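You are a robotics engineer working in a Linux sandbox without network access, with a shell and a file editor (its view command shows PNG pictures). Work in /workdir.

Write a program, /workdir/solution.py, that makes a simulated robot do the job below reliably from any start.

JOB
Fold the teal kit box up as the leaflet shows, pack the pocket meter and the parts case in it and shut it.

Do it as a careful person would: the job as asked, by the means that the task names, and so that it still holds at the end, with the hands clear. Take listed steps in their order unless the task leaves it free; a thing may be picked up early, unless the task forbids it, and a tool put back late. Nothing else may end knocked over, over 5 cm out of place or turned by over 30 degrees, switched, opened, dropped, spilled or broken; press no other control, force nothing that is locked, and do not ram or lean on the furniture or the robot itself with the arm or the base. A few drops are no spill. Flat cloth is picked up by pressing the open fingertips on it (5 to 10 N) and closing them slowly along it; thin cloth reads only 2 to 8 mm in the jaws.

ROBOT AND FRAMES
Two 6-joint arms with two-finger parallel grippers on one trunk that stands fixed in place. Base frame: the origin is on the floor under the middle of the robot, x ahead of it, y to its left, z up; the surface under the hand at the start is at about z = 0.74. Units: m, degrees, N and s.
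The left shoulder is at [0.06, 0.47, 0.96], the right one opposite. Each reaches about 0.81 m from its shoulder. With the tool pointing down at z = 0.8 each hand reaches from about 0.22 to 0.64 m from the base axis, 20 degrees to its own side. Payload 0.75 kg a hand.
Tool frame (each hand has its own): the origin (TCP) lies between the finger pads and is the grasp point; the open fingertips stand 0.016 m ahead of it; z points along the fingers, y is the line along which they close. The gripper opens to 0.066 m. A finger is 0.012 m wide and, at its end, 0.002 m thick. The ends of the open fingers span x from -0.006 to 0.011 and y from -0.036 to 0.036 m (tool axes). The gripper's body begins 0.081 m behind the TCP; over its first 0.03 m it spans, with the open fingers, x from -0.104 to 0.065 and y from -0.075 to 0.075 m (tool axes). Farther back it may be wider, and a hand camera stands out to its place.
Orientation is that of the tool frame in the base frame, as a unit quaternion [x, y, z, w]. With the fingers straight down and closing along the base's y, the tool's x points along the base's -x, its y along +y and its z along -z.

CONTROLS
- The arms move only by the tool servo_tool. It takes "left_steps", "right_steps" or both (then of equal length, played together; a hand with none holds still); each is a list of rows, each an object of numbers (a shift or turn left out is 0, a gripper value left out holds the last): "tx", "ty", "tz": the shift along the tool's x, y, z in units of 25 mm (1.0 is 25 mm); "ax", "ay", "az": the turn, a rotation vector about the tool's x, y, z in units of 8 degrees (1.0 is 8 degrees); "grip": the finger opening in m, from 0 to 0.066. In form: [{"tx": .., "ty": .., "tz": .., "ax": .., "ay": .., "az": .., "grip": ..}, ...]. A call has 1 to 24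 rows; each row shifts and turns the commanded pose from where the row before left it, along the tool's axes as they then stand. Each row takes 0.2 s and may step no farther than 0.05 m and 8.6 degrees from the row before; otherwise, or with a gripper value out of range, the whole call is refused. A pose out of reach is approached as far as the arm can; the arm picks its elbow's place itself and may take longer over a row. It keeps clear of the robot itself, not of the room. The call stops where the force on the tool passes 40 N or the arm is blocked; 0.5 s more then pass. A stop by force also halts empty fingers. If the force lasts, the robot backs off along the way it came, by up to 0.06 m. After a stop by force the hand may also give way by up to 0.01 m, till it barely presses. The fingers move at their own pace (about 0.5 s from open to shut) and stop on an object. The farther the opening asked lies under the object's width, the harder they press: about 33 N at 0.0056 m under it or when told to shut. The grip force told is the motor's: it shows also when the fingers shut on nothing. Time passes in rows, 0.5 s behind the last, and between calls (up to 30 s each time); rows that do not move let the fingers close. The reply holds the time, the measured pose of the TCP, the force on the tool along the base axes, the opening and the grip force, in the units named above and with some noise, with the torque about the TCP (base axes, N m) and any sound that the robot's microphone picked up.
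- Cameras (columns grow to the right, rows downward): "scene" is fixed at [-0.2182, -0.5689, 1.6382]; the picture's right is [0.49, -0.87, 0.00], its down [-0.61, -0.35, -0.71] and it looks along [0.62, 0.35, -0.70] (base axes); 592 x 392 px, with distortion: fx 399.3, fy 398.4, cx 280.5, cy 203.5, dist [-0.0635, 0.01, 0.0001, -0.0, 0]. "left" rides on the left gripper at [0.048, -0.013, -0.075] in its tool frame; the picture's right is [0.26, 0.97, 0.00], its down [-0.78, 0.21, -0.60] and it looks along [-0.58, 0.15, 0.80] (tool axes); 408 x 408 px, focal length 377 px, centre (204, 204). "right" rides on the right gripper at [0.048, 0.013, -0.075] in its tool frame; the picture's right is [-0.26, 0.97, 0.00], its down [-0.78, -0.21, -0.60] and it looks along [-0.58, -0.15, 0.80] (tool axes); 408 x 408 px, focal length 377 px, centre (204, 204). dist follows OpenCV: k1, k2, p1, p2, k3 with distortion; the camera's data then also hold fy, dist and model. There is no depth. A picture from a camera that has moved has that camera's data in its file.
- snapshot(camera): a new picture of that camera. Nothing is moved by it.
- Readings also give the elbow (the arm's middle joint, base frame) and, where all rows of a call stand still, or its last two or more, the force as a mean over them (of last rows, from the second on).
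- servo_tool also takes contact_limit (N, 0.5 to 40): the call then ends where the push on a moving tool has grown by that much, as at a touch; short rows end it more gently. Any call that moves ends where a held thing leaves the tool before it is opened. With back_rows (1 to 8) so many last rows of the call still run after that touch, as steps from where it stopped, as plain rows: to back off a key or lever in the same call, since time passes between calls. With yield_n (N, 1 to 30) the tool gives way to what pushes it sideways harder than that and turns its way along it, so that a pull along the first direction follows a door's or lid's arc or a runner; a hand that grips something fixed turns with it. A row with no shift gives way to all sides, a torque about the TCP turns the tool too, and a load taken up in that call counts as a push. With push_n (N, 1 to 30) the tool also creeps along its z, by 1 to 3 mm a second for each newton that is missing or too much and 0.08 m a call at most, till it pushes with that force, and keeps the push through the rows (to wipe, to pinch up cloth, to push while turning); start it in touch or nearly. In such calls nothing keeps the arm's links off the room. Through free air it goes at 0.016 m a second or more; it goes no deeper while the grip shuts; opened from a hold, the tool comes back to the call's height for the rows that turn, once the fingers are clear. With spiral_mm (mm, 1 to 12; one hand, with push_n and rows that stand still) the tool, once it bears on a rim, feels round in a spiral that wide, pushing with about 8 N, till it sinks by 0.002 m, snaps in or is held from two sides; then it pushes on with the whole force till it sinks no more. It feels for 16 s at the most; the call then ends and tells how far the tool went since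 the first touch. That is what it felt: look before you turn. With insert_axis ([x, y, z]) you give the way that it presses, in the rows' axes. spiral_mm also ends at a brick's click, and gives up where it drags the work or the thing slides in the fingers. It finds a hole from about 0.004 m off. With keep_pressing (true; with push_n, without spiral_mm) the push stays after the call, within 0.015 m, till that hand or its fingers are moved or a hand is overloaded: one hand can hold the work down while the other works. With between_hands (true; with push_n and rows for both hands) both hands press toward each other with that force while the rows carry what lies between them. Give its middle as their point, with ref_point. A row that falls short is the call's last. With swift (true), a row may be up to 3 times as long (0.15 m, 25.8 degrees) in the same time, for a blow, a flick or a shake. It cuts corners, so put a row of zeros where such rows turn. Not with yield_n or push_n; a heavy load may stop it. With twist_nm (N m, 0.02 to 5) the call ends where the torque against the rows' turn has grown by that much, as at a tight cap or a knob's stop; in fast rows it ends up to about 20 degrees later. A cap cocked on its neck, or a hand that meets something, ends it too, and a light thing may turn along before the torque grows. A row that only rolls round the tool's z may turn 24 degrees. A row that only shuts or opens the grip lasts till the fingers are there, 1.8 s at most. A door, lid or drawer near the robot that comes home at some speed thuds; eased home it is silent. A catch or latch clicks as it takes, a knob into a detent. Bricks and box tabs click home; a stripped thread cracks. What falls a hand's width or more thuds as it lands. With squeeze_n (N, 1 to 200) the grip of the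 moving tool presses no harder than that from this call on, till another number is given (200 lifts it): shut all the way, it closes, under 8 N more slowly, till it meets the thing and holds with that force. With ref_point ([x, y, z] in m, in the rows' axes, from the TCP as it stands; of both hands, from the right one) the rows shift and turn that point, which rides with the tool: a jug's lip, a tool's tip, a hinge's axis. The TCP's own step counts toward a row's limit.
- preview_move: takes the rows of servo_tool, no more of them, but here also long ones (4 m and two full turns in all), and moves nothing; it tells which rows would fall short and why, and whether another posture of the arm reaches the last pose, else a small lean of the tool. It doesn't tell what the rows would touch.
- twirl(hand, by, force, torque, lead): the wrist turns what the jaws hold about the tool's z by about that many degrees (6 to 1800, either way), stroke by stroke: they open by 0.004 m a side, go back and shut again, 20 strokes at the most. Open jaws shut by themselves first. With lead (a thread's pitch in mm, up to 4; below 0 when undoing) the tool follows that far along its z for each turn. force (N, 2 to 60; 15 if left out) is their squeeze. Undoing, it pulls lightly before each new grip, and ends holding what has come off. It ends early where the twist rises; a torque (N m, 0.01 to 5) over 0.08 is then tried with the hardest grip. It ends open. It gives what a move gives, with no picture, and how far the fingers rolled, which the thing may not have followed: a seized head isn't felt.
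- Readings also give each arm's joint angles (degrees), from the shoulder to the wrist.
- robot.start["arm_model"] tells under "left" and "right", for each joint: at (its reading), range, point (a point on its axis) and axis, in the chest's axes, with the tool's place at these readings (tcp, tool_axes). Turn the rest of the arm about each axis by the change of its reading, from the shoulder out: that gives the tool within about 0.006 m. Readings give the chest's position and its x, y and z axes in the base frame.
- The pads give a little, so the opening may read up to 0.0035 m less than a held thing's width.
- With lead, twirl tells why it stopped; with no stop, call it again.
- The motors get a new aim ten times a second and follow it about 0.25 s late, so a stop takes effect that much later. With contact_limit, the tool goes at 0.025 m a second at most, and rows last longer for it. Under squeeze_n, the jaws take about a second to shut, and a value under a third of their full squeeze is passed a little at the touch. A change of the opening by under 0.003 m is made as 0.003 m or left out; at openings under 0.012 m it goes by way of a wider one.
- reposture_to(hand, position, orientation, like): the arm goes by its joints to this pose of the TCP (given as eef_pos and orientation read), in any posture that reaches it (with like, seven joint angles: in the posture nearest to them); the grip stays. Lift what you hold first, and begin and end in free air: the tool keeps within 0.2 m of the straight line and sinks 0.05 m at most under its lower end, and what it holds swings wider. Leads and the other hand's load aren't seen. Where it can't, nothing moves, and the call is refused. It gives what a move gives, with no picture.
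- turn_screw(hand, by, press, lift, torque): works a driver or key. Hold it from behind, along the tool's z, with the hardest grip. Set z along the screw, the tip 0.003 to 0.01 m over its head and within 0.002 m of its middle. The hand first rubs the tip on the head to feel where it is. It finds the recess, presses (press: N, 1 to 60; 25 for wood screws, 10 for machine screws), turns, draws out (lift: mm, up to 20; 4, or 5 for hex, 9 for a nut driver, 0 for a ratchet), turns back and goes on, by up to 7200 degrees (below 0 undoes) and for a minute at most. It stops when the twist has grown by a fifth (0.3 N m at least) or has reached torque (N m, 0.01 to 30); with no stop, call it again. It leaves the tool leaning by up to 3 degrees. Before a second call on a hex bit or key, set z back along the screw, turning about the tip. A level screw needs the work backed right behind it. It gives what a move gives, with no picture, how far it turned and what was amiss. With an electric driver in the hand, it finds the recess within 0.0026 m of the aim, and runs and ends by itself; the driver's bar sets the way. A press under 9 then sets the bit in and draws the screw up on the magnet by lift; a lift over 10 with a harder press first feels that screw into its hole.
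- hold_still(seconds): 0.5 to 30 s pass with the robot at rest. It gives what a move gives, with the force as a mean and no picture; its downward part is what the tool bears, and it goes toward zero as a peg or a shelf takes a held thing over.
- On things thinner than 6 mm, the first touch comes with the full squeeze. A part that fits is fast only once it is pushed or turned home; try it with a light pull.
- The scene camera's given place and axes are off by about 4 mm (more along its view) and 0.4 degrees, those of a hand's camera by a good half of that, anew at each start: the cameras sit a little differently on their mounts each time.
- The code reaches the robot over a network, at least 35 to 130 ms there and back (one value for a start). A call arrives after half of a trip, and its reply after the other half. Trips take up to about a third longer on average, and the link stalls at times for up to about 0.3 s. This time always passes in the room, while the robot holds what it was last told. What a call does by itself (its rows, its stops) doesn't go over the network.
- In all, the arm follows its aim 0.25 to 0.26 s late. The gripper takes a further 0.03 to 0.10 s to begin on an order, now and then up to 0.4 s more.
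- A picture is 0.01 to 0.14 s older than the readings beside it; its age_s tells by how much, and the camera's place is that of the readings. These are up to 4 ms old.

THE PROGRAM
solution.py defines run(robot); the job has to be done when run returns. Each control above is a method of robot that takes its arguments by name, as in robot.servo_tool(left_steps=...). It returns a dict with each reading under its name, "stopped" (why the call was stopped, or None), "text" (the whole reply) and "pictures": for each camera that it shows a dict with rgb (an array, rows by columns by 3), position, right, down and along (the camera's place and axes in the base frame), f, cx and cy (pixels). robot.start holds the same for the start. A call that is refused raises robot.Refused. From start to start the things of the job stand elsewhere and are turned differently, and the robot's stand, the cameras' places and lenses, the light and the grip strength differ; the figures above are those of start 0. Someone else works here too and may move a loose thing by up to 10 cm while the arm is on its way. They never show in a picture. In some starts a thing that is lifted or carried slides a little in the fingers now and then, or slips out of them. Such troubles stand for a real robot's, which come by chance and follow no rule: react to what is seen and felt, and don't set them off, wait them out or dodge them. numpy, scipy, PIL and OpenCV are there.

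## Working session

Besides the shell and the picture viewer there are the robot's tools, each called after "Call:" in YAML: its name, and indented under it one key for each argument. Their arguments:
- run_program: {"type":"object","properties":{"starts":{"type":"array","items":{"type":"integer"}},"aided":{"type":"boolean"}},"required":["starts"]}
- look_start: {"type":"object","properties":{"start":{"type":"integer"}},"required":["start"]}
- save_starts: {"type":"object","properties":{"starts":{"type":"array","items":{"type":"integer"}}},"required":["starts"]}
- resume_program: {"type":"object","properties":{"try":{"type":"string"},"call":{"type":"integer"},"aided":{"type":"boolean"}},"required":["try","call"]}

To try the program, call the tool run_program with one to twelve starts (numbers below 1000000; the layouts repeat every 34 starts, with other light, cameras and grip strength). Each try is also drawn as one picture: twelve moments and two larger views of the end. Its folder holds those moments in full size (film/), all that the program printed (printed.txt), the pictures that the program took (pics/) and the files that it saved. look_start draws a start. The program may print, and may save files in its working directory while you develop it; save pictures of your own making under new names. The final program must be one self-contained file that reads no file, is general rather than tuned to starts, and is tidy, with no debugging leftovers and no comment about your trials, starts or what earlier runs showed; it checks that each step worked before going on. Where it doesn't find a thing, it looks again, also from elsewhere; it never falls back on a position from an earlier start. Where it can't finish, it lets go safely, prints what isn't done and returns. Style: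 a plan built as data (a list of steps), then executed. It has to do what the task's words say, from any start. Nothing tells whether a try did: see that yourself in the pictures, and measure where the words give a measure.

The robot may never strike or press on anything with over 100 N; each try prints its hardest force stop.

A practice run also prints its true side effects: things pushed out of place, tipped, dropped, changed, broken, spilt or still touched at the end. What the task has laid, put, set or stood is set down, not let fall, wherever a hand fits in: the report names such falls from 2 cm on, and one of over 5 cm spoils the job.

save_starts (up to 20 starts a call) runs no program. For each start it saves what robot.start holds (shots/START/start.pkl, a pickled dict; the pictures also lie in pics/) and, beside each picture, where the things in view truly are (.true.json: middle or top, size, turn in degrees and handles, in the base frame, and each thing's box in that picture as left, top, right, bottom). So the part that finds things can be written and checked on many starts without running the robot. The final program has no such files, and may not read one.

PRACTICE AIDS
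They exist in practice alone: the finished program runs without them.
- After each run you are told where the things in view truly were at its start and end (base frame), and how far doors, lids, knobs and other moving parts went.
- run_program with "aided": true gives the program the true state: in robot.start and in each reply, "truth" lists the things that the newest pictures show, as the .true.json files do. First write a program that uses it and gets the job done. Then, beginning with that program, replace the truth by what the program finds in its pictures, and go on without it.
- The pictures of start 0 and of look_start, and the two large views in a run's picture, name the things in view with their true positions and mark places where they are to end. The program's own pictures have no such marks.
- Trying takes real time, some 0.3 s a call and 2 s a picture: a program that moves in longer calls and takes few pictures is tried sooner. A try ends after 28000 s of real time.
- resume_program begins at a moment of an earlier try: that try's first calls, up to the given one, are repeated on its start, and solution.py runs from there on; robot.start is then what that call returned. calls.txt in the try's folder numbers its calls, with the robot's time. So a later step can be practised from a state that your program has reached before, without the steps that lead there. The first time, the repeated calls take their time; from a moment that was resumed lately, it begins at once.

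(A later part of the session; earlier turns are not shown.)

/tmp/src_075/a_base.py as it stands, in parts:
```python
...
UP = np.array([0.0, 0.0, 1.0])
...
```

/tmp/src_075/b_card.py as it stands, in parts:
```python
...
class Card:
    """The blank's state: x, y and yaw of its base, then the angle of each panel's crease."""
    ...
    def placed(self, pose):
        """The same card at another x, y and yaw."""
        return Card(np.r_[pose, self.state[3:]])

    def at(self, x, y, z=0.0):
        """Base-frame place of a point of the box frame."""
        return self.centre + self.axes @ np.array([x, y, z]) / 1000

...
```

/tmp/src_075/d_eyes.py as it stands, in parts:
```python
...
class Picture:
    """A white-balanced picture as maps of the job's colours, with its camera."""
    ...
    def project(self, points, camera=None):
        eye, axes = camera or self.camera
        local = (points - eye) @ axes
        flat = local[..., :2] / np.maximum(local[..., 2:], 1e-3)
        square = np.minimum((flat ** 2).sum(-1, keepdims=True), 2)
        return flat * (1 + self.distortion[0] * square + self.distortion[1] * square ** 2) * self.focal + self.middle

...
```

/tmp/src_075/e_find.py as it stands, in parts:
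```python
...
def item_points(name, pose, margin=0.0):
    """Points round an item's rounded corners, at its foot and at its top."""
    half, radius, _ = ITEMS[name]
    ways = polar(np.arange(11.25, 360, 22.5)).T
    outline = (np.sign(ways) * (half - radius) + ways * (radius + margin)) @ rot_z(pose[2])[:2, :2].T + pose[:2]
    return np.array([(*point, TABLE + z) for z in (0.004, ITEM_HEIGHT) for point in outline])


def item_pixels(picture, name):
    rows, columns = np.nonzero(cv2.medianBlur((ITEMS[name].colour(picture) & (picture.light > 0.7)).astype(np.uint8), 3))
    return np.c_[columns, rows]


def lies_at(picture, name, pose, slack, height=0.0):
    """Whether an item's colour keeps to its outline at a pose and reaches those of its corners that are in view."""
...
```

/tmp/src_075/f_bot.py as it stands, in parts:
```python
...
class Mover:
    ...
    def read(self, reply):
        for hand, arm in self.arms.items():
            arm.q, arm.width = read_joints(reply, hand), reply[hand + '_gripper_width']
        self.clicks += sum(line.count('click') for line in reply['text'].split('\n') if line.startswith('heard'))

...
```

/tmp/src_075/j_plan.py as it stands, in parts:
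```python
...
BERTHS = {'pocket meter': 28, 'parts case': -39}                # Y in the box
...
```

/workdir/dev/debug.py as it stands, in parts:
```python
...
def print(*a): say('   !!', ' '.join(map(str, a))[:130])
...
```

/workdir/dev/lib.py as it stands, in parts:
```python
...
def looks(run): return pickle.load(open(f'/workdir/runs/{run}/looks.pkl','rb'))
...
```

```bash
cd /workdir && cat src/d_eyes.py src/g_look.py
```

```text
# ---------------------------------------------------------------- pictures
# A hand's error: 6 joint offsets, a shift of the whole arm, and the shift and turn of its camera's mount.

ERROR_SIGMA = np.r_[0.8, 0.7, 0.7, 2.5, 1.5, 3.0, [0.002] * 3, [0.0004] * 3, [0.3] * 3]
MOUNT = slice(9, 12)
SLACK_SIGMA = np.r_[[0.0007] * 3, [0.2] * 3]        # what the error model leaves open in one posture
TEAL_CHROMA = 0.31
# Outlines (x, z in mm) of the finger beside the camera and of the one opposite.
FINGERS = {1: np.array([(-2.7, -8), (-0.6, 15.0), (9.4, 14.6), (16.5, -5)]),
           -1: np.array([(-6.2, -8), (-1.2, 15.8), (8.7, 15.9), (15.3, -5)])}
Camera = namedtuple('Camera', 'eye axes')
Matches = namedtuple('Matches', 'samples lift pixels normals')


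def true_tool(hand, q, error):
    """Where the fingers' ends really are at these readings, and the tool's axes."""
    chain = forward(hand, q + error[:6])
    return chain.tcp + error[6:9] + chain.axes @ TIP, chain.axes


def camera_of(data):
    axes = Rotation.from_matrix(np.array([data['right'], data['down'], data['along']]).T).as_matrix()
    return Camera(np.array(data['position'], float), axes)


def sample(image, pixels, outside=np.nan, order=1):
    return map_coordinates(image, [pixels[..., 1], pixels[..., 0]], order=order, cval=outside, output=float)


def steepest_fall(image, pixels, normals, reach):
    """The place along each normal where the image falls most, and by how much."""
    steps = np.arange(-reach - 1, reach + 1.1, 0.5)
    profile = sample(image, pixels[:, None] + normals[:, None] * steps[:, None])
    fall, steps = np.nan_to_num(profile[:, :-4] - profile[:, 4:]), steps[2:-2]
    best = np.clip((fall * (1 - 0.4 * (steps / reach) ** 2)).argmax(1), 1, len(steps) - 2)
    before, peak, after = (fall[np.arange(len(best)), best + k] for k in (-1, 0, 1))
    offset = steps[best] + 0.25 * np.clip((before - after) / np.minimum(before - 2 * peak + after, -1e-6), -2, 2)
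    return pixels + normals * offset[:, None], peak


def chroma(rgb):
    """Green against red, and blue against green."""
    red, green, blue = np.moveaxis(rgb, -1, 0)
    return (green - red) / (green + red + 10), (blue - green) / (blue + green + 10)


class Picture:
    """A white-balanced picture as maps of the job's colours, with its camera."""

    def __init__(self, data, hand=None, q=None):
        self.hand, self.q = hand, q
        self.focal = np.array([data['f'], data.get('fy', data['f'])])
        self.middle = np.array([data['cx'], data['cy']]) - 0.5
        self.distortion = data.get('dist', (0, 0))[:2]
        self.camera = camera_of(data)
        rgb = cv2.GaussianBlur(data['rgb'].astype(np.float32), (0, 0), 0.6) + 0.5
        if hand:
            chain = forward(hand, q)
            self.mount = Camera((self.camera.eye - chain.tcp) @ chain.axes - TIP, chain.axes.T @ self.camera.axes)
            grey = rgb[110:135, -30:] if hand == 'right' else rgb[110:135, :30]         # the black finger
            dark = 1.7 * np.median(grey)
        else:
            grey, dark = rgb, 0.45 * np.median(rgb)
        white = np.median(grey / grey[..., 1:2], axis=(0, 1))
        neutral = (np.hypot(*chroma(rgb / white)) < 0.12) & (rgb.mean(2) > dark) & (rgb.max(2) < 250)
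        if neutral.sum() > 8000:
            white = np.median(rgb[neutral] / rgb[neutral][:, 1:2], axis=0)
        self.rgb = rgb / white
        self.light = self.rgb.max(2) / dark
        self.green, self.blue = chroma(self.rgb)
        self.teal = self.green / TEAL_CHROMA
        is_teal = np.clip(2.5 * self.teal - 0.75, 0, 1) * (abs(self.blue - 0.02) < 0.1)
        shade = 0.56 * np.median(self.light[is_teal > 0.9]) if (is_teal > 0.9).sum() > 3000 else 1
        black = ((self.light < max(1, shade)) & (self.teal < 0.45)).astype(np.uint8)
        width = 15 if hand else 7           # narrower dark strips are cut edges and their shadows
        robot = black & cv2.dilate(cv2.erode(black, np.ones((width, width))), np.ones((3 * width, 3 * width)))
        self.clear = 1 - cv2.dilate(robot, np.ones((9, 9) if hand else (3, 3)))
        self.votes = (is_teal - 0.5) * self.clear

    def placed(self, error, slack=np.zeros(6)):
        """The hand's camera, given that hand's error."""
        tip, axes = true_tool(self.hand, self.q, error)
        axes = turn(slack[3:]) @ axes @ turn(error[12:])
        return Camera(tip + slack[:3] + axes @ (self.mount.eye + error[MOUNT]), axes @ self.mount.axes)

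    def project(self, points, camera=None):
        eye, axes = camera or self.camera
        local = (points - eye) @ axes
        flat = local[..., :2] / np.maximum(local[..., 2:], 1e-3)
        square = np.minimum((flat ** 2).sum(-1, keepdims=True), 2)
        return flat * (1 + self.distortion[0] * square + self.distortion[1] * square ** 2) * self.focal + self.middle

    def sights(self, spacing):
        """Lines of sight, in the camera's axes, through a grid of pixels, and their votes for teal."""
        pixels = np.mgrid[4:self.votes.shape[1]:spacing, 4:self.votes.shape[0]:spacing].reshape(2, -1).T
        return np.c_[(pixels - self.middle) / self.focal, np.ones(len(pixels))], self.votes[pixels[:, 1], pixels[:, 0]]

    def from_above(self, image, xs, ys, z):
        """A map of the picture laid out on a level plane, with rows along x and columns along y."""
        grid = np.stack([*np.meshgrid(xs, ys, indexing='ij'), np.full((len(xs), len(ys)), z)], -1)
        return sample(image, self.project(grid), 0)

    def normals(self, points, outward, along, camera):
        """Pixels of edge points and the edge's outward normals in the picture."""
        pixels = self.project(points, camera)
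        tangent = unit(self.project(points + along * 0.001, camera) - pixels + 1e-9)
        normal = self.project(points + outward * 0.001, camera) - pixels
        return pixels, unit(normal - tangent * (normal * tangent).sum(1)[:, None] + 1e-9)

    def edges(self, card, camera, reach):
        """The card's edges in view: their matches within reach, and which of them were found."""
        samples, lift = card.visible_edges(camera.eye)
        panels, outward = EDGE_PANEL[samples], EDGE_NORMAL[samples]
        pixels, normals = self.normals(card.points(panels, EDGE_POINT[samples], lift), card.vectors(panels, outward),
                                       card.vectors(panels, outward[:, ::-1] * (1, -1)), camera)
        shown = sample(self.clear, pixels, 0, 0) > 0
        pixels, fall = steepest_fall(self.teal, pixels[shown], normals[shown], reach)
        found = (fall > 0.22) & (sample(self.clear, pixels, 0, 0) > 0)
        return Matches(samples[shown], lift[shown], pixels, normals[shown]), found

    def misfit(self, card, camera, matches):
        points = card.points(EDGE_PANEL[matches.samples], EDGE_POINT[matches.samples], matches.lift)
        return ((self.project(points, camera) - matches.pixels) * matches.normals).sum(1)

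    def mount_shift(self, width):
        """The shift of the camera on its mount, from where the picture shows the open fingers."""
        points, outward, along = [], [], []
        for side, outline in FINGERS.items():
            for start, end in zip(outline, outline[1:]):
                way = unit(end - start)
                for x, z in np.linspace(start + way, end - way, 12) / 1000:
                    points.append((x, -side * SIDE[self.hand] * width / 2, z))
                    along.append((way[0], 0, way[1]))
                    outward.append((-way[1], 0, way[0]))
        points, shift = np.array(points) - TIP, np.zeros(3)
        darkness = -np.clip(self.light, 0, 1.6)

        def camera(moved):
            return Camera(self.mount.eye + moved, self.mount.axes)

        for reach in (32, 20, 10, 5, 3):
            pixels, normals = self.normals(points, np.array(outward), np.array(along), camera(shift))
            pixels, fall = steepest_fall(darkness, pixels, normals, reach)
            shift = solve(lambda s: ((self.project(points, camera(s)) - pixels) * normals).sum(1)[fall > 0.2],
                          shift, np.zeros(3), np.full(3, 0.003), reach / 4)
        return shift


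# ---------------------------------------------------------------- looking

# A hand camera's view: the point of the box frame, the heading and slant of the line of sight, and its length.
View = namedtuple('View', 'hand target heading slant distance')
CALIBRATION_VIEWS = [View('left', (0, 90, 0), -90, 10, 0.32), View('left', (-50, 90, 0), -130, 35, 0.25),
                     View('left', (50, 80, 0), -30, 35, 0.25), View('left', (0, 110, 0), -90, 45, 0.26),
                     View('left', (0, 60, 0), 120, 15, 0.28), View('left', (40, 100, 0), -60, 15, 0.23),
                     View('right', (0, -150, 0), 90, 10, 0.34), View('right', (-50, -130, 0), 130, 35, 0.25),
                     View('right', (60, -130, 0), 30, 35, 0.25), View('right', (0, -120, 0), 90, 45, 0.28),
                     View('right', (0, -240, 0), -120, 15, 0.28), View('right', (40, -250, 0), 60, 20, 0.24)]


class Worker(Mover):
    """The arms together with what their cameras have seen."""

    def __init__(self, robot):
        super().__init__(robot)
        self.items = {}                 # name: x, y and yaw
        self.calibrated = False
        self.seen = set()               # the looks taken since anything was last touched
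        self.mounts = {hand: Picture(robot.start['pictures'][hand], hand, arm.q).mount for hand, arm in self.arms.items()}

    def snapshot(self, hand=None):
        """A picture of a hand's camera at rest, or of the scene camera."""
        data = self.robot.snapshot(camera=hand or 'scene')['pictures'][hand or 'scene']
        if hand is None:
            return Picture(data)
        eye, axes = camera_of(data)
        axes = axes @ self.mounts[hand].axes.T
        picture = Picture(data, hand, inverse(hand, eye - axes @ (self.mounts[hand].eye + TIP), axes))
        picture.camera = picture.placed(self.arms[hand].error)
        return picture

    def view(self, hand, target, heading, slant, distance, unlike=()):
        """A picture of a point along a line of sight, from the nearest posture or one unlike earlier ones."""
        arm, mount = self.arms[hand], self.mounts[hand]
        sight = rot_z(heading) @ rot_y(-slant) @ -UP
        in_tool = aim(mount.axes @ (0, -0.05, 1), np.array([0, 1.0, 0]))
        options = []
        for spin in range(0, 360, 20):
            axes = aim(sight, rot_z(heading)[:, 1]) @ rot_z(spin) @ in_tool.T
            options.append([Way(target - sight * distance - axes @ mount.eye, axes, OPEN)])

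        def cost(qs):
            if len(unlike):
                return -min(np.linalg.norm(qs[0] - q) for q in unlike) / 2e4
            return max(abs(qs[0] - arm.q) / JOINT_STEP) / 3e3 + strain(qs)

        self.fly(hand, self.choose(hand, options, True, cost)[0])
        return self.snapshot(hand)

    def card_view(self, view, unlike=()):
        target = self.card.at(*view.target)
        if not self.calibrated:
            target[0] = np.clip(target[0], 0.33, 0.5)
        return self.view(view.hand, target, self.card.yaw + view.heading, view.slant, view.distance, unlike)

    def find_card(self, pictures, shapes=({},), yaw_span=30):
        """Search for the card's silhouette in any of some shapes (angles of creases); tell how well it fits."""
        card, _ = max((search_card(self.card.bent(angles), pictures, 0.24, yaw_span, 0.016) for angles in shapes),
                      key=lambda entry: entry[1])
        self.card, share = search_card(card, pictures, 0.02, 6, 0.004)
        return share

    def survey(self):
        """Find the flat blank and calibrate both hands on it."""
        for hand in HANDS:
            self.home(hand)
        pictures = [self.snapshot()]
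        if self.find_card(pictures, yaw_span=60) < 0.6:
            for hand in HANDS:
                pictures.append(self.view(hand, np.array([0.42, 0.08 * SIDE[hand], TABLE]), -60 * SIDE[hand], 20, 0.42))
                self.home(hand)
            self.find_card(pictures, yaw_span=60)
        views, shifts = [], {hand: [] for hand in HANDS}
        for view in CALIBRATION_VIEWS:
            self.home(OTHER[view.hand])
            try:
                picture = self.card_view(view, [picture.q for picture, _ in views if picture.hand == view.hand])
            except Trouble:
                continue
            shifts[view.hand].append(picture.mount_shift(self.arms[view.hand].width))
            matches = register(picture, self.card)
            if matches:
                views.append((picture, matches))
        while all(sum(picture.hand == hand for picture, _ in views) >= 4 for hand in HANDS):
            card, errors, misfits = calibrate(views, self.card, {hand: np.median(shifts[hand], axis=0) for hand in HANDS})
            if misfits.max() < 1:
                if all(max(abs(error[:9] / ERROR_SIGMA[:9])) < 4.5 for error in errors.values()):
                    self.card, self.calibrated = card, True
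                    for hand, arm in self.arms.items():
                        arm.error = errors[hand]
                return
            del views[misfits.argmax()]

    def look(self, view, scans=()):
        """Update the card's state from a view; where it is not made out, search for it and look from elsewhere."""
        if not self.arms[OTHER[view.hand]].hold:
            self.home(OTHER[view.hand])
        best = Sighting(self.card, 0)
        shapes = [{}] + (scans[0][::len(scans[0]) // 8 + 1] if scans else [])
        for heading, slant, farther in ((0, 0, 0), (30, 5, 0.03), (-30, 5, 0.03), (0, -15, 0.06)):
            try:
                picture = self.card_view(view._replace(heading=view.heading + heading, slant=view.slant + slant,
                                                       distance=view.distance + farther))
            except Trouble:
                continue
            for search in (False, True):
                if search:
                    self.find_card([picture, self.snapshot()], shapes)
                best = max(best, track(picture, self.arms[view.hand].error, self.card, scans), key=lambda s: s.share)
                if best.share > 0.62:
                    self.card = best.card
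                if best.share > 0.79:
                    return
        if best.share < 0.62:
            raise Trouble('the box cannot be made out')

    def look_for(self, name):
        """Find an item: where it was last, where the scene camera shows its colour, then all over the bench."""
        def places():
            if name in self.items:
                yield self.items[name][:2]
            for pose, _ in item_blobs(self.snapshot(), name)[:2]:
                yield pose[:2]
            usual = 1 if name == 'pocket meter' else -1
            yield from (np.array([x, y * usual]) for y in (0.35, 0.12, 0.55, -0.12, -0.35) for x in (0.34, 0.52))

        for place in places():
            for distance in (0.3, 0.26):
                hand = 'left' if place[1] > 0 else 'right'
                try:
                    self.home(OTHER[hand])
                    reach = place - shoulder(hand)[:2]
                    picture = self.view(hand, np.r_[place, TABLE], np.degrees(np.arctan2(reach[1], reach[0])),
                                        np.interp(np.linalg.norm(reach), [0.35, 0.6], [5, 25]), distance)
                except Trouble:
                    break
                pose, blobs = fit_item(picture, name), item_blobs(picture, name)
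                if pose is not None:
                    self.items[name] = pose
                    return
                if not blobs:
                    break
                place = blobs[0][0][:2]
        raise Trouble(f'the {name} is nowhere to be seen')
```

```bash
cd /workdir && cat src/f_bot.py dev/debug.py mk
```

```text
# ---------------------------------------------------------------- moving
# The joints are soft: each command leads its joint by the sag, the friction and the wanted force.

SAG = np.array([0, -1.5, -0.95, -9.6, -4.3, -46])           # degrees per kg m
STIFFNESS = np.array([2.0, 4.3, 4.3, 0.4, 0.65, 0.15])      # N m per degree
FRICTION = np.array([0.18, 0.53, 0.55, 0.17, 0.31, 0.24])   # degrees
FRICTION_PER_LOAD = np.array([0, 0.5, 0, 0.3, 0, 0])
JOINT_STEP = np.array([3, 3, 4, 6, 5, 7])                   # degrees per row in free air
JOINT_LOW = np.array([-100, -70, 32, -160, 18, -168])
JOINT_HIGH = np.array([100, 68, 168, 160, 120, 168])
OPEN = 0.066
NO_FORCE = np.zeros(3)

# One row of a path: the fingers' ends, the tool's axes, the opening, a force and where in the tool it acts.
Way = namedtuple('Way', 'tip axes grip force at', defaults=(NO_FORCE, np.zeros(3)))


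def between(start, end, step=0.02):
    """Ways along a straight line, the start left out."""
    swivel = turn_of(start.axes.T @ end.axes)
    count = int(max(1, np.ceil(np.linalg.norm(end.tip - start.tip) / step - 1e-6), np.ceil(np.linalg.norm(swivel) / 5 - 1e-6)))
    return [end._replace(tip=start.tip + (end.tip - start.tip) * t, axes=start.axes @ turn(swivel * t))
            for t in np.arange(1, count + 1) / count]


def through(ways, step=0.02):
    return [ways[0]] + [way for start, end in zip(ways, ways[1:]) for way in between(start, end, step)]


def shifted(way, shift, **changes):
    return way._replace(tip=way.tip + shift, **changes)


def either_way_round(ways):
    """The same path with the fingers as given and swapped."""
    return [ways, [way._replace(axes=way.axes * (-1, -1, 1), at=way.at * (-1, -1, 1)) for way in ways]]


def on_corner(way):
    """The way that has the lowest corner of the fingers' ends where their middle was."""
    return shifted(way, way.axes[:, 0] * 0.005 * np.clip(way.axes[2, 0] * 8, -1, 1))


def gap_to_leaflet(balls):
    """Distance from the space behind the blank where the leaflet leans."""
    x, y, z, radius = balls.T
    return (np.maximum(0.535 + 0.33 * (z - TABLE) - x, abs(y) - 0.25) - radius).min()


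def strain(qs):
    """A cost for postures that are stretched or have a straight or much rolled wrist."""
    return max(0, 55 - qs[:, 2].min()) / 2e3 + max(0, 35 - qs[:, 4].min()) / 2e3 + abs(qs[:, 5]).max() / 4e4


class Arm:
    """One arm's readings, calibration and last commands."""

    def __init__(self, hand, reply):
        self.hand, self.error = hand, np.zeros(len(ERROR_SIGMA))
        self.q, self.width = read_joints(reply, hand), reply[hand + '_gripper_width']
        self.goal, self.grip = self.q, OPEN
        self.commanded = self.resting       # the pose that the next row starts from
        self.sure = False                   # whether that is known, or only estimated
        self.relaxed = None                 # command without the lead for friction
        self.bias = np.zeros((2, 6))        # further lead that was learnt for rising and falling joints
        self.hold, self.pressing = None, 0  # how it holds the card, and how hard it bears down
        self.load = None                    # spheres in the tool frame that cover what is carried

    @property
    def tip(self):
        return true_tool(self.hand, self.q, self.error)[0]

    @property
    def way(self):
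        return Way(*true_tool(self.hand, self.goal, self.error), self.grip)

    @property
    def resting(self):
        """The command under which the arm would stay where it is, bearing only its own weight."""
        return forward(self.hand, self.q + SAG * gravity(self.hand, self.q))[:2]

    def hull(self, q=None, width=None):
        q = self.q if q is None else q
        balls = hull(self.hand, q + self.error[:6], self.width if width is None else width)
        if self.load is None:
            return balls
        tip, axes = true_tool(self.hand, q, self.error)
        return np.r_[balls, np.c_[tip + self.load[:, :3] @ axes.T, self.load[:, 3]]]

    def joints(self, way):
        q = inverse(self.hand, way.tip - way.axes @ TIP - self.error[6:9], way.axes)
        if q is None:
            raise Trouble(f'a place is out of the {self.hand} arm\'s reach')
        return q - self.error[:6]

    def commands(self, qs, ways):
        """Poses to command so that the joints pass through qs with the ways' forces; and who moved last."""
        poses, reached, heading, travel = [], self.q, np.zeros(6), np.zeros(6)
        for q, way in zip(qs, ways):
            change = q - reached
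            now = np.sign(change) * (abs(change) > 0.04) * (self.hold is None)
            travel = np.where(now * heading < 0, 0, travel) + abs(change * now)
            heading, reached = now, np.where(now != 0, q, reached)
            tcp, axes, joint_axes, points = forward(self.hand, q)
            sag = SAG * gravity(self.hand, q)
            load = sag + np.cross(joint_axes, tcp + axes @ (TIP + way.at) - points) @ way.force / STIFFNESS
            friction = heading * (FRICTION + FRICTION_PER_LOAD * np.maximum(abs(load), abs(sag)))
            bias = np.select([heading > 0, heading < 0], self.bias, self.bias.mean(0))
            poses.append(forward(self.hand, q + load + friction + bias)[:2])
        self.relaxed = forward(self.hand, q + load + self.bias.mean(0))[:2]
        return poses, heading * (travel > 0.5)


class Mover:
    """Both arms, with what they must keep clear of."""

    def __init__(self, robot):
        self.robot = robot
        self.arms = {hand: Arm(hand, robot.start) for hand in HANDS}
        self.card = Card(np.r_[0.42, 0.02, 0, np.zeros(len(NAMES))])
        self.clicks = self.presses = 0      # heard and made since the front was rolled

    def read(self, reply):
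        for hand, arm in self.arms.items():
            arm.q, arm.width = read_joints(reply, hand), reply[hand + '_gripper_width']
        self.clicks += sum(line.count('click') for line in reply['text'].split('\n') if line.startswith('heard'))

    def wait(self, seconds):
        self.read(self.robot.hold_still(seconds=seconds))

    def resync(self, hand):
        """Give an arm whose command is only estimated one that is known, where it stands."""
        arm = self.arms[hand]
        if not arm.sure:
            tcp, axes = arm.resting
            self.read(self.robot.reposture_to(hand=hand, position=tcp.tolist(),
                                              orientation=Rotation.from_matrix(axes).as_quat().tolist()))
            arm.commanded, arm.sure, arm.goal, arm.relaxed = (tcp, axes), True, arm.q, None

    def send(self, poses, grips, options):
        """Play commanded poses as rows, in as few calls as can be."""
        done, total = 0, len(next(iter(poses.values())))
        while done < total:
            rows, sources = {hand: [] for hand in poses}, []
            while done < total:
                moves = {hand: (poses[hand][done][0] - self.arms[hand].commanded[0],
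                                turn_of(self.arms[hand].commanded[1].T @ poses[hand][done][1])) for hand in poses}
                parts = int(np.ceil(max(max(np.linalg.norm(shift) / 0.048, np.linalg.norm(swivel) / 8.4, 1e-3)
                                        for shift, swivel in moves.values())))
                if sources and len(sources) + parts > 24:
                    break
                for hand, (shift, swivel) in moves.items():
                    for part in range(parts):
                        axes = self.arms[hand].commanded[1] @ turn(swivel * part / parts)
                        values = np.r_[shift @ axes / 0.025, swivel / 8] / parts
                        rows[hand].append(dict(zip(('tx', 'ty', 'tz', 'ax', 'ay', 'az'), values.tolist()),
                                               grip=float(np.clip(grips[hand][done], 0, OPEN))))
                    self.arms[hand].commanded = poses[hand][done]
                sources += [done] * parts
                done += 1
            reply = self.robot.servo_tool(**{hand + '_steps': steps for hand, steps in rows.items()}, **options)
            self.read(reply)
            for hand, arm in self.arms.items():
                if reply['stopped'] or f'{hand} hand out of reach' in reply['text']:
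                    arm.commanded, arm.sure = arm.resting, False
            if reply['stopped']:
                row = re.search(r'row (\d+)', reply['text'])
                if 'left the tool' not in reply['stopped'] or not row:
                    raise Trouble('the move was stopped: ' + reply['stopped'])
                done = min(sources[int(row.group(1)) - 1] + 1, total - 1)

    def play(self, paths, joints=None, learn=False, **options):
        """Move one or both hands along equally long paths."""
        joints = joints or {hand: [self.arms[hand].joints(way) for way in ways] for hand, ways in paths.items()}
        count = len(next(iter(paths.values())))
        poses, headings, grips = {}, {}, {}
        for hand, arm in self.arms.items():
            if hand in paths:
                poses[hand], headings[hand] = arm.commands(joints[hand], paths[hand])
                grips[hand] = [way.grip for way in paths[hand]]
                arm.goal, arm.grip = joints[hand][-1], grips[hand][-1]
            elif arm.relaxed is not None and not options:
                poses[hand], grips[hand], arm.relaxed = [arm.relaxed] * count, [arm.grip] * count, None
        self.send(poses, grips, options)
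        for hand, heading in headings.items():
            arm = self.arms[hand]
            if learn and arm.sure:
                arm.bias += 0.6 * np.clip(arm.goal - arm.q, -1, 1) * np.array([heading > 0, heading < 0])

    def run(self, hand, ways, share=0.0, **options):
        """Move one hand along ways; the hand that holds the card leans against a share of their force."""
        ways = either_way_round(ways)[int(ways[0].axes[:, 1] @ self.arms[hand].way.axes[:, 1] < 0)]
        paths, holder = {hand: ways}, self.arms[OTHER[hand]]
        if share and holder.hold:
            paths[holder.hand] = [holder.way._replace(force=-share * way.force * (1, 1, 0) - UP * holder.pressing) for way in ways]
        self.play(paths, **options)

    def move(self, hand, way, step=0.02, **options):
        self.run(hand, between(self.arms[hand].way, way, step), **options)

    def clearance(self, hand, qs, widths, card=False):
        """Least distance from the other arm, the stand, the leaflet, the joints' limits and, if asked, the card."""
        arm, other = self.arms[hand], self.arms[OTHER[hand]].hull()
        points = self.card.points(EDGE_PANEL[::3], EDGE_POINT[::3])
        raised = np.c_[points, np.full(len(points), 0.012)]
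        least = np.inf
        for q, width in zip(qs, np.broadcast_to(widths, len(qs))):
            balls = arm.hull(q, width)
            least = min(least, gap(balls, other) - 0.008, gap_to_stand(balls) - 0.004, (gap_to_leaflet(balls) + 0.02) / 2,
                        np.minimum(q - JOINT_LOW, JOINT_HIGH - q).min() / 1000)
            if card:
                least = min(least, gap(balls, raised), (balls[:, 2] - balls[:, 3]).min() - TABLE - 0.025)
        return least

    def choose(self, hand, options, card=False, cost=strain, thin=2, jump=100, first=0.0):
        """The path with the most room; of roomy ones the cheapest, with a bonus for coming first."""
        scored = []
        for rank, ways in enumerate(options):
            try:
                qs = np.array([self.arms[hand].joints(way) for way in ways])
            except Trouble:
                continue
            if len(qs) == 1 or abs(np.diff(qs, axis=0)).max() < jump:
                checked = [*range(0, len(qs) - 1, max(1, thin)), -1]
                room = self.clearance(hand, qs[checked], [ways[k].grip for k in checked], card)
                scored.append((min(room, 0.015) - cost(qs) - first * rank, room, ways))
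        if not scored or max(room for _, room, _ in scored) < -0.02:
            raise Trouble(f'the {hand} hand has no room for a move')
        return max(scored, key=lambda entry: entry[0])[2]

    def route(self, hand, goal):
        """Joint angles through free air to a way, and their clearance beyond that of the two ends."""
        arm = self.arms[hand]
        ends = [arm.q, arm.joints(goal)]
        needed = min(0, self.clearance(hand, ends, [arm.width, goal.grip], True))
        best = -np.inf, None
        for back, aside, up in ((0, 0, 0), (0, 0, 4), (5, 0, 3), (0, 0, 10), (1, 6, 4), (6, 0, 9), (2, 12, 6), (1, 6, 16), (4, 20, 10)):
            detour = np.array([-back, aside * SIDE[hand], up]) / 100
            try:
                stops = [arm.joints(shifted(way, detour)) for way in (arm.way, goal) if up]
            except Trouble:
                continue
            stops = [ends[0], *stops, ends[1]]
            qs = [q for a, b in zip(stops, stops[1:])
                  for q in np.linspace(a, b, int(max(abs(b - a) / JOINT_STEP)) + 2)[1:]]
            room = self.clearance(hand, qs, goal.grip, True) - needed
            if room > best[0] + 0.002:
                best = room, qs
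            if room > -0.001:
                break
        return best

    def fly(self, hand, goal):
        """Go through free air; the other hand makes room if it holds nothing."""
        arm = self.arms[hand]
        self.release(hand)
        self.resync(hand)
        room, qs = self.route(hand, goal)
        if room < -0.004 and not self.arms[OTHER[hand]].hold and not np.array_equal(goal.tip, HOME[hand].tip):
            self.home(OTHER[hand])
            room, qs = self.route(hand, goal)
        if room < -0.025:
            raise Trouble(f'the {hand} hand has no free way')
        self.play({hand: [goal] * len(qs)}, {hand: qs}, learn=True)
        self.resync(hand)

    def home(self, hand):
        if np.linalg.norm(self.arms[hand].tip - HOME[hand].tip) > 0.02:
            self.fly(hand, HOME[hand])

    def rise(self, hand, height=0.07):
        way = self.arms[hand].way
        self.run(hand, between(way, shifted(way, UP * 0.01), 0.005) + between(shifted(way, UP * 0.01), shifted(way, UP * height)))

    def approach(self, hand, ways, offset, first=0.0):
        """Come to the start of a path from a point beside it, with the fingers the better way round for all of it."""
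        start = self.choose(hand, either_way_round(ways), first=first)[0]._replace(force=NO_FORCE)
        self.fly(hand, shifted(start, offset))
        self.move(hand, start, 0.012, learn=True)

    def press_on(self, hand, way, force):
        """Set the lowest corner of the fingers' ends on a point and bear down."""
        way = on_corner(way)
        self.fly(hand, shifted(way, UP * 0.07))
        self.move(hand, shifted(way, UP * 0.008), 0.008, learn=True)
        self.run(hand, [shifted(way, UP * z / 1000, force=-UP * force * share)
                        for z, share in ((5, 0), (2, 0), (0, 0), (-0.7, 0.3), (-1.4, 0.6), (-2, 0.9))])
        if abs(self.arms[hand].tip[2] - way.tip[2]) > 0.008:
            raise Trouble(f'the {hand} hand has missed its place on the card')

    def release(self, hand):
        arm = self.arms[hand]
        if arm.hold:
            arm.hold = None
            self.rise(hand, 0.08)

    def withdraw(self):
        """After a stop: let go and draw both hands up."""
        for hand, arm in sorted(self.arms.items(), key=lambda pair: pair[1].hold is not None):
            arm.goal, arm.hold, arm.relaxed = arm.q, None, None
            if arm.tip[2] > TABLE + 0.16:
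                continue
            try:
                way = arm.way._replace(grip=min(OPEN, arm.width + 0.015))
                back = shifted(way, -way.axes[:, 2] * 0.03)
                self.run(hand, [way] * 3 + through([way, back, shifted(back, UP * max(0.02, TABLE + 0.11 - back.tip[2]))], 0.01))
            except Trouble as trouble:
                print(f'the {hand} hand could not draw back: {trouble}')


HOME = {hand: Way(np.array([0.33, 0.33 * SIDE[hand], 0.92]), tool(-40 * SIDE[hand], 10), OPEN) for hand in HANDS}




# ================================================================ DEV LAYER
import pickle, os, sys, time, traceback, builtins
np.set_printoptions(precision=3, suppress=True, linewidth=200)
OUT = open('out.txt', 'w'); VERB = open('verb.txt', 'w'); LOOKS = []; STATES = []; G = {}
OPT = eval(open('/workdir/dev/opt.txt').read()) if os.path.exists('/workdir/dev/opt.txt') else {}
def say(*a): builtins.print(*a, file=OUT, flush=True); builtins.print(*a, file=VERB, flush=True)
def print(*a): say('   !!', ' '.join(map(str, a))[:130])
TN = {'far side': 'left side', 'near side': 'right side', 'far wing': 'left lid wing', 'near wing': 'right lid wing', 'flap': 'lid flap'}
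for s_, t_ in (('far', 'left'), ('near', 'right')):
    for e_ in ('front', 'back'): TN[f'{s_} {e_} ear'] = f'{t_} {e_} ear'
SHORT = {n: ''.join(w[0] for w in n.split()) for n in NAMES[1:] if not n.startswith('tab')}; SHORT.update({'lid': 'lid', 'flap': 'fl', 'far wing': 'fwg', 'near wing': 'nwg'})
fm = lambda v, k=1000, d=1: '[%s]' % ' '.join('%.*f' % (d, x) for x in np.asarray(v, float) * k)
class Proxy:
    def __init__(s, robot):
        s.r = robot; s.start = robot.start; s.Refused = robot.Refused; s.n = 0; s.truth = {}; s.fresh = set(); s.t = robot.start['t']; s.note(robot.start)
    def note(s, r):
        s.t = r.get('t', s.t)
        if 'truth' in r: s.fresh = set()
        for t in r.get('truth', []): n = t['name'].replace('teal kit box ', ''); s.truth[n] = t; s.fresh.add(n)
        if 'left_eef_pos' in r: s.last = r
        extra = [l for l in r['text'].split('\n') if not l.startswith(('left_', 'right_', 'chest', 't:', 'taken')) and 'joints allow' not in l and 'stops so far' not in l]
        if extra and s.n: say('   >>', f'#{s.n}', ' / '.join(extra)[:150])
    def __getattr__(s, name):
        f = getattr(s.r, name)
        def call(**kw):
            r = f(**kw); s.n += 1; s.note(r)
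            if name == 'snapshot': s.data = r['pictures'][kw['camera']]
            return r
        return call
    def angles(s): return {n: s.truth[TN.get(n, n)]['now'] for n in SHORT if TN.get(n, n) in s.fresh}
    def box(s):
        t = s.truth.get('teal kit box')
        return None if t is None else np.r_[t['centre'][:2], (t['yaw'] + 360) % 360 - 180]
def compare(bot):
    p = bot.robot; b = p.box(); a = p.angles(); c = bot.card
    o = 'pose %s %.1f' % (fm(c.state[:2], d=0), c.yaw)
    if b is not None: o += ' err %s %.1f' % (fm(c.state[:2] - b[:2]), c.yaw - b[2])
    return o + ' ' + ' '.join('%s=%.0f' % (SHORT[n], c[n]) + ('/%.0f' % a[n] if n in a and abs(a[n] - c[n]) > 1.5 else '' if n in a else '?') for n in SHORT if abs(c[n]) > 2.5 or abs(a.get(n, 0)) > 2.5)
_play = Mover.play
def play(self, paths, *a, **kw):
    try: _play(self, paths, *a, **kw)
    finally:
        p = self.robot; caller = [f.name for f in traceback.extract_stack()[:-1] if f.name not in ('run', 'play', '<lambda>', 'wrapped')][-2:]
        for h, ways in paths.items():
            arm = self.arms[h]; B = self.card.axes
            builtins.print(f'#{p.n} {p.t:.0f}s {"/".join(caller)} {h[0]} tip', fm((arm.tip - self.card.centre) @ B), 'err', fm((arm.tip - ways[-1].tip) @ B), 'F', fm(np.array(p.last[h + '_contact_force']) @ B, 1, 0),
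                           'w%.1f' % (arm.width * 1000), 'q', fm(arm.q, 1, 0), '|', p.box(), ' '.join('%s=%.0f' % (SHORT[n], v) for n, v in p.angles().items() if abs(v) > 1.5), file=VERB, flush=True)
Mover.play = play
_track = track
def track(picture, error, card, scans):
    t = time.process_time(); s = _track(picture, error, card, scans); p = G['bot'].robot
    LOOKS.append(dict(kind='track', n=p.n, step=G['step'], data=p.data, hand=picture.hand, q=picture.q, error=error, card=card.state, scans=scans, result=s.card.state, box=p.box(), angles=p.angles()))
    G['seen'] = '#%d %.2f' % (p.n, s.share)
    if not s.share > 0.79: say('   poor track', G['seen'])
    return s
_look = Worker.look
def look(self, view, scans=()): _look(self, view, scans); say('   look', G.get('seen', ''), compare(self))
_snapshot = Worker.snapshot
def snapshot(self, hand=None):
    pic = _snapshot(self, hand); p = self.robot
    LOOKS.append(dict(kind='snap', n=p.n, step=G['step'], data=p.data, hand=hand, q=pic.q, error=hand and self.arms[hand].error, card=self.card.state, box=p.box(), angles=p.angles(), truth=dict(p.truth)))
    return pic
Worker.snapshot = snapshot
_calibrate = calibrate
def calibrate(views, card, mounts):
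    r = _calibrate(views, card, mounts); say('   calibrate', len(views), fm(r[2], 1)); return r
_survey = Worker.survey
def survey(self):
    _survey(self); say('   survey', compare(self))
    for h, arm in self.arms.items(): say('     ', h, fm(arm.error[:6], 1), fm(arm.error[6:12]), fm(arm.error[12:], 1))
_look_for = Worker.look_for
def look_for(self, name):
    _look_for(self, name); t = self.robot.truth.get(name); e = self.items[name]
    say('   found', name, f'#{self.robot.n}', fm(e[:2], d=0), '%.0f' % e[2], *(() if t is None else ('err', fm(e[:2] - t['centre'][:2]), '%.0f' % ((e[2] - t['yaw'] + 90) % 180 - 90), 'z', t['centre'][2], 'tilt', t.get('tilt'))))
def swap(f):
    for old, new in ((_look, look), (_look_for, look_for), (_survey, survey)):
        if f is old: return new
        for cell in getattr(f, '__closure__', None) or ():
            if cell.cell_contents is old: cell.cell_contents = new
    return f
Worker.look, Worker.look_for, Worker.survey = look, look_for, survey
_fly = Mover.route
def route(self, hand, goal):
    r = _fly(self, hand, goal)
    if r[0] < -0.004: builtins.print('   tight route', hand, round(r[0] * 1000), file=VERB)
    return r
Mover.route = route
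def state(bot): return dict(arms={h: dict(vars(a), hold=a.hold and tuple(a.hold)) for h, a in bot.arms.items()}, card=bot.card.state, items=dict(bot.items), clicks=bot.clicks, presses=bot.presses, calibrated=bot.calibrated, mounts={h: tuple(m) for h, m in bot.mounts.items()})
def mark(bot, what):
    STATES.append(pickle.dumps(dict(index=G['index'], n=bot.robot.n, t=bot.robot.t, what=what, truth=bot.robot.truth, **state(bot))))
class Done(BaseException): pass
_perform = perform
def perform(bot, step):
    G['index'] = i = PLAN.index(step); G['step'] = step.text; G['bot'] = bot
    if i < G.get('from', 0): return True
    if i > OPT.get('until', 99): raise Done
    if G.pop('load', None):
        st = G['st']; bot.card = Card(st['card']); bot.items = st['items']; bot.clicks = st['clicks']; bot.presses = st.get('presses', 0); bot.calibrated = st['calibrated']; bot.mounts = {h: Camera(*m) for h, m in st['mounts'].items()}
        for h, a in bot.arms.items(): vars(a).update(st['arms'][h]); a.hold = a.hold and Hold(*a.hold); a.sure = st['arms'][h].get('sure', h not in st.get('unsure', ()))
        bot.robot.n = st['n']; bot.robot.truth = {**st['truth'], **bot.robot.truth}
    say(f'{i} #{bot.robot.n} {bot.robot.t:.0f}s {step.text}'); mark(bot, 'start')
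    def act(bot): say(f'   act #{bot.robot.n}'); mark(bot, 'act'); step.act(bot)
    return _perform(bot, step._replace(look=swap(step.look), act=act))
exec(open('/workdir/dev/hook.py').read() if OPT.get('hook') else '')
_run = run
def run(robot):
    if robot.start['t'] > 0:
        k = int(os.getcwd().split('start')[-1]); G['st'] = st = pickle.load(open(f'/workdir/dev/resume{k}.pkl', 'rb')); G['from'] = OPT.get('from', st['index']); G['load'] = True
        global Picture
        _init = Worker.__init__
        def init(self, robot): Mover.__init__(self, robot); self.seen = set()
        Worker.__init__ = init
    p = Proxy(robot); t = time.time()
    try: _run(p)
    except Done: pass
    except Exception: say(traceback.format_exc())
    finally:
        say(f'end #{p.n} {p.t:.0f}s real {time.time() - t:.0f}s cpu {time.process_time():.0f}s')
        pickle.dump(LOOKS, open('looks.pkl', 'wb')); pickle.dump(STATES, open('states.pkl', 'wb'))
#!/bin/bash
# mk [clean]: build solution.py, with the debug layer unless clean
cd /workdir; cat src/[a-j]_*.py > solution.py
[ "$1" = clean ] || cat dev/debug.py >> solution.py
python3 -c "import ast;ast.parse(open('solution.py').read())"; wc -l solution.py
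```

```bash
cd /workdir && ls runs | tail -15; for k in 71 72 73 77; do echo == $k; grep -n -E "^2[6-8] |shifted|no longer|not in the" runs/075_start$k/out.txt | head -20; done; cat mont
```

```text
072_start36
073_start36
074_start36
075_start50
075_start68
075_start69
075_start71
075_start72
075_start73
075_start77
075_start81
075_start82
075_start83
075_start86
075_start87
== 71
14:   !! put the parts case out of the way: the parts case is not in the fingers
99:26 #350 983s pack the pocket meter
103:   !! pack the pocket meter: the pocket meter has shifted in the fingers
107:   !! pack the pocket meter: the pocket meter has shifted in the fingers
111:   !! pack the pocket meter: the pocket meter has shifted in the fingers
115:   !! pack the pocket meter: the pocket meter has shifted in the fingers
119:   !! pack the pocket meter: the pocket meter has shifted in the fingers
123:   !! pack the pocket meter: the pocket meter has shifted in the fingers
== 72
97:26 #335 1002s pack the pocket meter
101:   !! pack the pocket meter: the pocket meter has shifted in the fingers
105:   !! pack the pocket meter: the pocket meter has shifted in the fingers
109:   !! pack the pocket meter: the pocket meter has shifted in the fingers
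113:   !! pack the pocket meter: the pocket meter has shifted in the fingers
117:   !! pack the pocket meter: the pocket meter has shifted in the fingers
121:   !! pack the pocket meter: the pocket meter has shifted in the fingers
== 73
105:26 #379 1042s pack the pocket meter
109:   !! pack the pocket meter: the pocket meter has shifted in the fingers
113:   !! pack the pocket meter: the pocket meter has shifted in the fingers
117:   !! pack the pocket meter: the pocket meter has shifted in the fingers
121:   !! pack the pocket meter: the pocket meter has shifted in the fingers
125:   !! pack the pocket meter: the pocket meter has shifted in the fingers
129:   !! pack the pocket meter: the pocket meter has shifted in the fingers
== 77
16:   !! put the parts case out of the way: the parts case is no longer where it was seen
102:26 #361 996s pack the pocket meter
106:   !! pack the pocket meter: the pocket meter has shifted in the fingers
110:   !! pack the pocket meter: the pocket meter has shifted in the fingers
114:   !! pack the pocket meter: the pocket meter has shifted in the fingers
118:   !! pack the pocket meter: the pocket meter has shifted in the fingers
122:   !! pack the pocket meter: the pocket meter has shifted in the fingers
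126:   !! pack the pocket meter: the pocket meter has shifted in the fingers
#!/usr/bin/env python3
# mont [run] pattern... : tile pictures of a run into view/a.png
import sys,glob,os,cv2,numpy as np
args=sys.argv[1:]; scale=1.0; cols=3
while args and args[0].startswith('-'):
    if args[0]=='-s': scale=float(args[1])
    if args[0]=='-c': cols=int(args[1])
    args=args[2:]
d=sorted(glob.glob('/workdir/runs/*_start*'))[-1]
if args and '_start' in args[0]: d='/workdir/runs/'+args[0]; args=args[1:]
fs=[f for a in (args or ['pics/*.png']) for f in sorted(glob.glob(d+'/'+a))]
ims=[]
for f in fs:
    im=cv2.resize(cv2.imread(f),None,fx=scale,fy=scale,interpolation=cv2.INTER_CUBIC if scale>1 else cv2.INTER_AREA); cv2.putText(im,os.path.basename(f)[:-4],(4,14),0,0.45,(0,255,255),1); ims.append(im)
H=max(i.shape[0] for i in ims); W=max(i.shape[1] for i in ims); cols=min(cols,len(ims)); rows=-(-len(ims)//cols)
o=np.zeros((H*rows,W*cols,3),np.uint8)
for k,i in enumerate(ims): o[k//cols*H:k//cols*H+i.shape[0],k%cols*W:k%cols*W+i.shape[1]]=i
cv2.imwrite('/workdir/view/a.png',o); print(len(ims),o.shape)
```

```bash
cd /workdir && cat > dev/inhand.py <<'E'
import glob,pickle,sys,re
exec(''.join(open(f).read() for f in sorted(glob.glob('/workdir/src/[a-j]_*.py'))))
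ims=[]; data=[]
for d in sorted(glob.glob('/workdir/runs/075_start*')):
    L=pickle.load(open(d+'/looks.pkl','rb'))
    for l in L:
        if l['kind']!='snap' or not l['hand'] or not (l['step'].startswith('pack') or l['step'].startswith('put')): continue
        name='pocket meter' if 'meter' in l['step'] else 'parts case'
        t=l['truth'].get(name)
        if t is None or t['centre'][2]<0.775: continue
        data.append((d[-7:],l,name))
pickle.dump(data,open('/tmp/inhand.pkl','wb'))
for d,l,name in data:
    t=l['truth'][name]; print(d,l['n'],l['step'],l['hand'],np.round(t['centre'],3),t['yaw'],t.get('tilt'))
E
python3 dev/inhand.py
```

```text
start50 59 put the parts case out of the way right [ 0.52  -0.379  0.796] -179.0 1
start50 341 pack the pocket meter left [0.362 0.054 0.822] -91.0 0
start50 357 pack the pocket meter left [0.366 0.052 0.816] -92.0 3
start50 382 pack the pocket meter left [0.367 0.054 0.819] -92.0 2
start50 398 pack the pocket meter left [0.365 0.055 0.819] -91.0 0
start50 414 pack the pocket meter left [0.365 0.056 0.82 ] -91.0 1
start68 58 put the pocket meter out of the way left [0.538 0.345 0.794] 89.0 0
start68 348 pack the pocket meter left [0.368 0.049 0.82 ] 88.0 0
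start68 373 pack the pocket meter left [0.367 0.049 0.824] 88.0 1
start68 397 pack the parts case right [ 0.366 -0.014  0.827] 88.0 0
start69 59 put the pocket meter out of the way left [0.538 0.356 0.794] -90.0 0
start69 79 put the parts case out of the way right [ 0.536 -0.483  0.796] -90.0 0
start69 352 pack the pocket meter left [0.37  0.052 0.823] -90.0 1
start69 375 pack the parts case right [ 0.369 -0.019  0.823] -90.0 0
start71 71 put the parts case out of the way right [ 0.497 -0.36   0.791] -179.0 0
start71 106 put the pocket meter out of the way left [0.514 0.411 0.789] -180.0 1
start71 365 pack the pocket meter left [0.376 0.047 0.827] 91.0 0
start71 381 pack the pocket meter left [0.373 0.047 0.83 ] 91.0 0
start71 397 pack the pocket meter left [0.377 0.047 0.828] 91.0 0
start71 413 pack the pocket meter left [0.377 0.046 0.829] 91.0 0
start71 429 pack the pocket meter left [0.377 0.048 0.831] 91.0 0
start71 445 pack the pocket meter left [0.379 0.048 0.823] 90.0 1
start72 62 put the pocket meter out of the way left [0.54  0.348 0.793] 91.0 0
start72 350 pack the pocket meter left [0.374 0.051 0.823] 91.0 1
start72 366 pack the pocket meter left [0.374 0.057 0.822] 91.0 1
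start72 382 pack the pocket meter left [0.372 0.051 0.823] 91.0 1
start72 398 pack the pocket meter left [0.374 0.054 0.824] 91.0 0
start72 414 pack the pocket meter left [0.372 0.051 0.821] 91.0 1
start72 430 pack the pocket meter left [0.373 0.052 0.821] 91.0 1
start73 64 put the pocket meter out of the way left [0.525 0.37  0.792] -1.0 0
start73 106 put the parts case out of the way right [ 0.499 -0.364  0.797] 180.0 0
start73 394 pack the pocket meter left [0.37  0.054 0.824] 90.0 0
start73 410 pack the pocket meter left [0.368 0.054 0.819] 90.0 0
start73 426 pack the pocket meter left [0.368 0.053 0.825] 90.0 0
start73 442 pack the pocket meter left [0.368 0.051 0.824] 90.0 0
start73 458 pack the pocket meter left [0.366 0.052 0.825] 90.0 0
start73 474 pack the pocket meter left [0.368 0.051 0.823] 90.0 0
start77 58 put the pocket meter out of the way left [0.519 0.401 0.793] 0.0 0
start77 111 put the parts case out of the way right [ 0.493 -0.367  0.794] 179.0 1
start77 376 pack the pocket meter left [0.364 0.049 0.825] -91.0 0
start77 392 pack the pocket meter left [0.367 0.047 0.826] -91.0 1
start77 408 pack the pocket meter left [0.365 0.047 0.825] -91.0 0
start77 424 pack the pocket meter left [0.366 0.048 0.825] -91.0 0
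start77 440 pack the pocket meter left [0.365 0.051 0.823] -91.0 0
start77 456 pack the pocket meter left [0.366 0.049 0.82 ] -91.0 1
start81 75 put the parts case out of the way right [ 0.499 -0.356  0.792] 0.0 1
start81 405 pack the pocket meter left [0.369 0.057 0.826] -92.0 0
start81 428 pack the parts case right [ 0.363 -0.014  0.822] -92.0 0
start82 57 put the pocket meter out of the way left [0.534 0.351 0.796] -89.0 0
start82 78 put the parts case out of the way right [ 0.499 -0.37   0.795] 1.0 3
start82 365 pack the pocket meter left [0.362 0.05  0.822] -90.0 0
start82 381 pack the pocket meter left [0.362 0.046 0.821] -90.0 1
start82 397 pack the pocket meter left [0.361 0.047 0.822] -90.0 0
start82 413 pack the pocket meter left [0.365 0.047 0.824] -90.0 1
start82 429 pack the pocket meter left [0.363 0.048 0.823] -90.0 1
start82 445 pack the pocket meter left [0.364 0.048 0.822] -90.0 0
start83 65 put the pocket meter out of the way left [0.522 0.379 0.796] 0.0 1
start83 107 put the parts case out of the way right [ 0.506 -0.356  0.793] 0.0 1
start83 365 pack the pocket meter left [0.372 0.05  0.824] -91.0 0
start83 381 pack the pocket meter left [0.371 0.052 0.822] -91.0 0
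start83 397 pack the pocket meter left [0.372 0.049 0.823] -91.0 0
start83 413 pack the pocket meter left [0.369 0.052 0.825] -91.0 1
start83 429 pack the pocket meter left [0.369 0.052 0.824] -91.0 1
start83 445 pack the pocket meter left [0.372 0.051 0.823] -91.0 1
start86 68 put the parts case out of the way right [ 0.5   -0.361  0.794] -179.0 1
start86 346 pack the pocket meter left [0.373 0.046 0.822] 91.0 0
start86 362 pack the pocket meter left [0.374 0.046 0.82 ] 91.0 1
start86 378 pack the pocket meter left [0.375 0.05  0.822] 91.0 1
start86 408 pack the pocket meter left [0.378 0.047 0.826] 91.0 0
start86 424 pack the pocket meter left [0.372 0.048 0.828] 91.0 0
start87 65 put the parts case out of the way right [ 0.504 -0.361  0.795] 0.0 0
start87 114 put the pocket meter out of the way left [0.52  0.378 0.792] 0.0 0
start87 376 pack the pocket meter left [0.37  0.046 0.826] -88.0 0
start87 399 pack the parts case right [ 0.378 -0.021  0.822] -89.0 0
```

```bash
cd /workdir && cat > dev/inhand2.py <<'E'
import glob,pickle,sys,re
exec(''.join(open(f).read() for f in sorted(glob.glob('/workdir/src/[a-j]_*.py'))))
data=pickle.load(open('/tmp/inhand.pkl','rb'))
ims=[]; seen=set()
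for d,l,name in data:
    if not l['step'].startswith('pack') or (d,name) in seen: continue
    seen.add((d,name))
    p=Picture(l['data'],l['hand'],l['q']); p.camera=p.placed(l['error'])
    c=Card(l['card']); pose=(*c.at(0,BERTHS[name])[:2],c.yaw+90)
    im=l['data']['rgb'][...,::-1].copy()
    px=item_pixels(p,name); im[px[:,1],px[:,0]]=(255,0,255)
    for m,col in ((0,(0,255,0)),(0.014,(0,255,255)),(0.039,(0,0,255))):
        o=p.project(item_points(name,pose,m)+UP*0.075); cv2.polylines(im,[cv2.convexHull(o.astype(np.int32))],True,col,1)
    cv2.putText(im,f'{d} {lies_at(p,name,pose,0.014,0.075)}',(4,14),0,0.5,(255,255,255),1)
    ims.append(im)
ims=ims[:12]
cv2.imwrite('/workdir/view/a.png',np.vstack([np.hstack(ims[i:i+4]) for i in range(0,12,4)]))
E
python3 dev/inhand2.py
```

```text
(no output)
```

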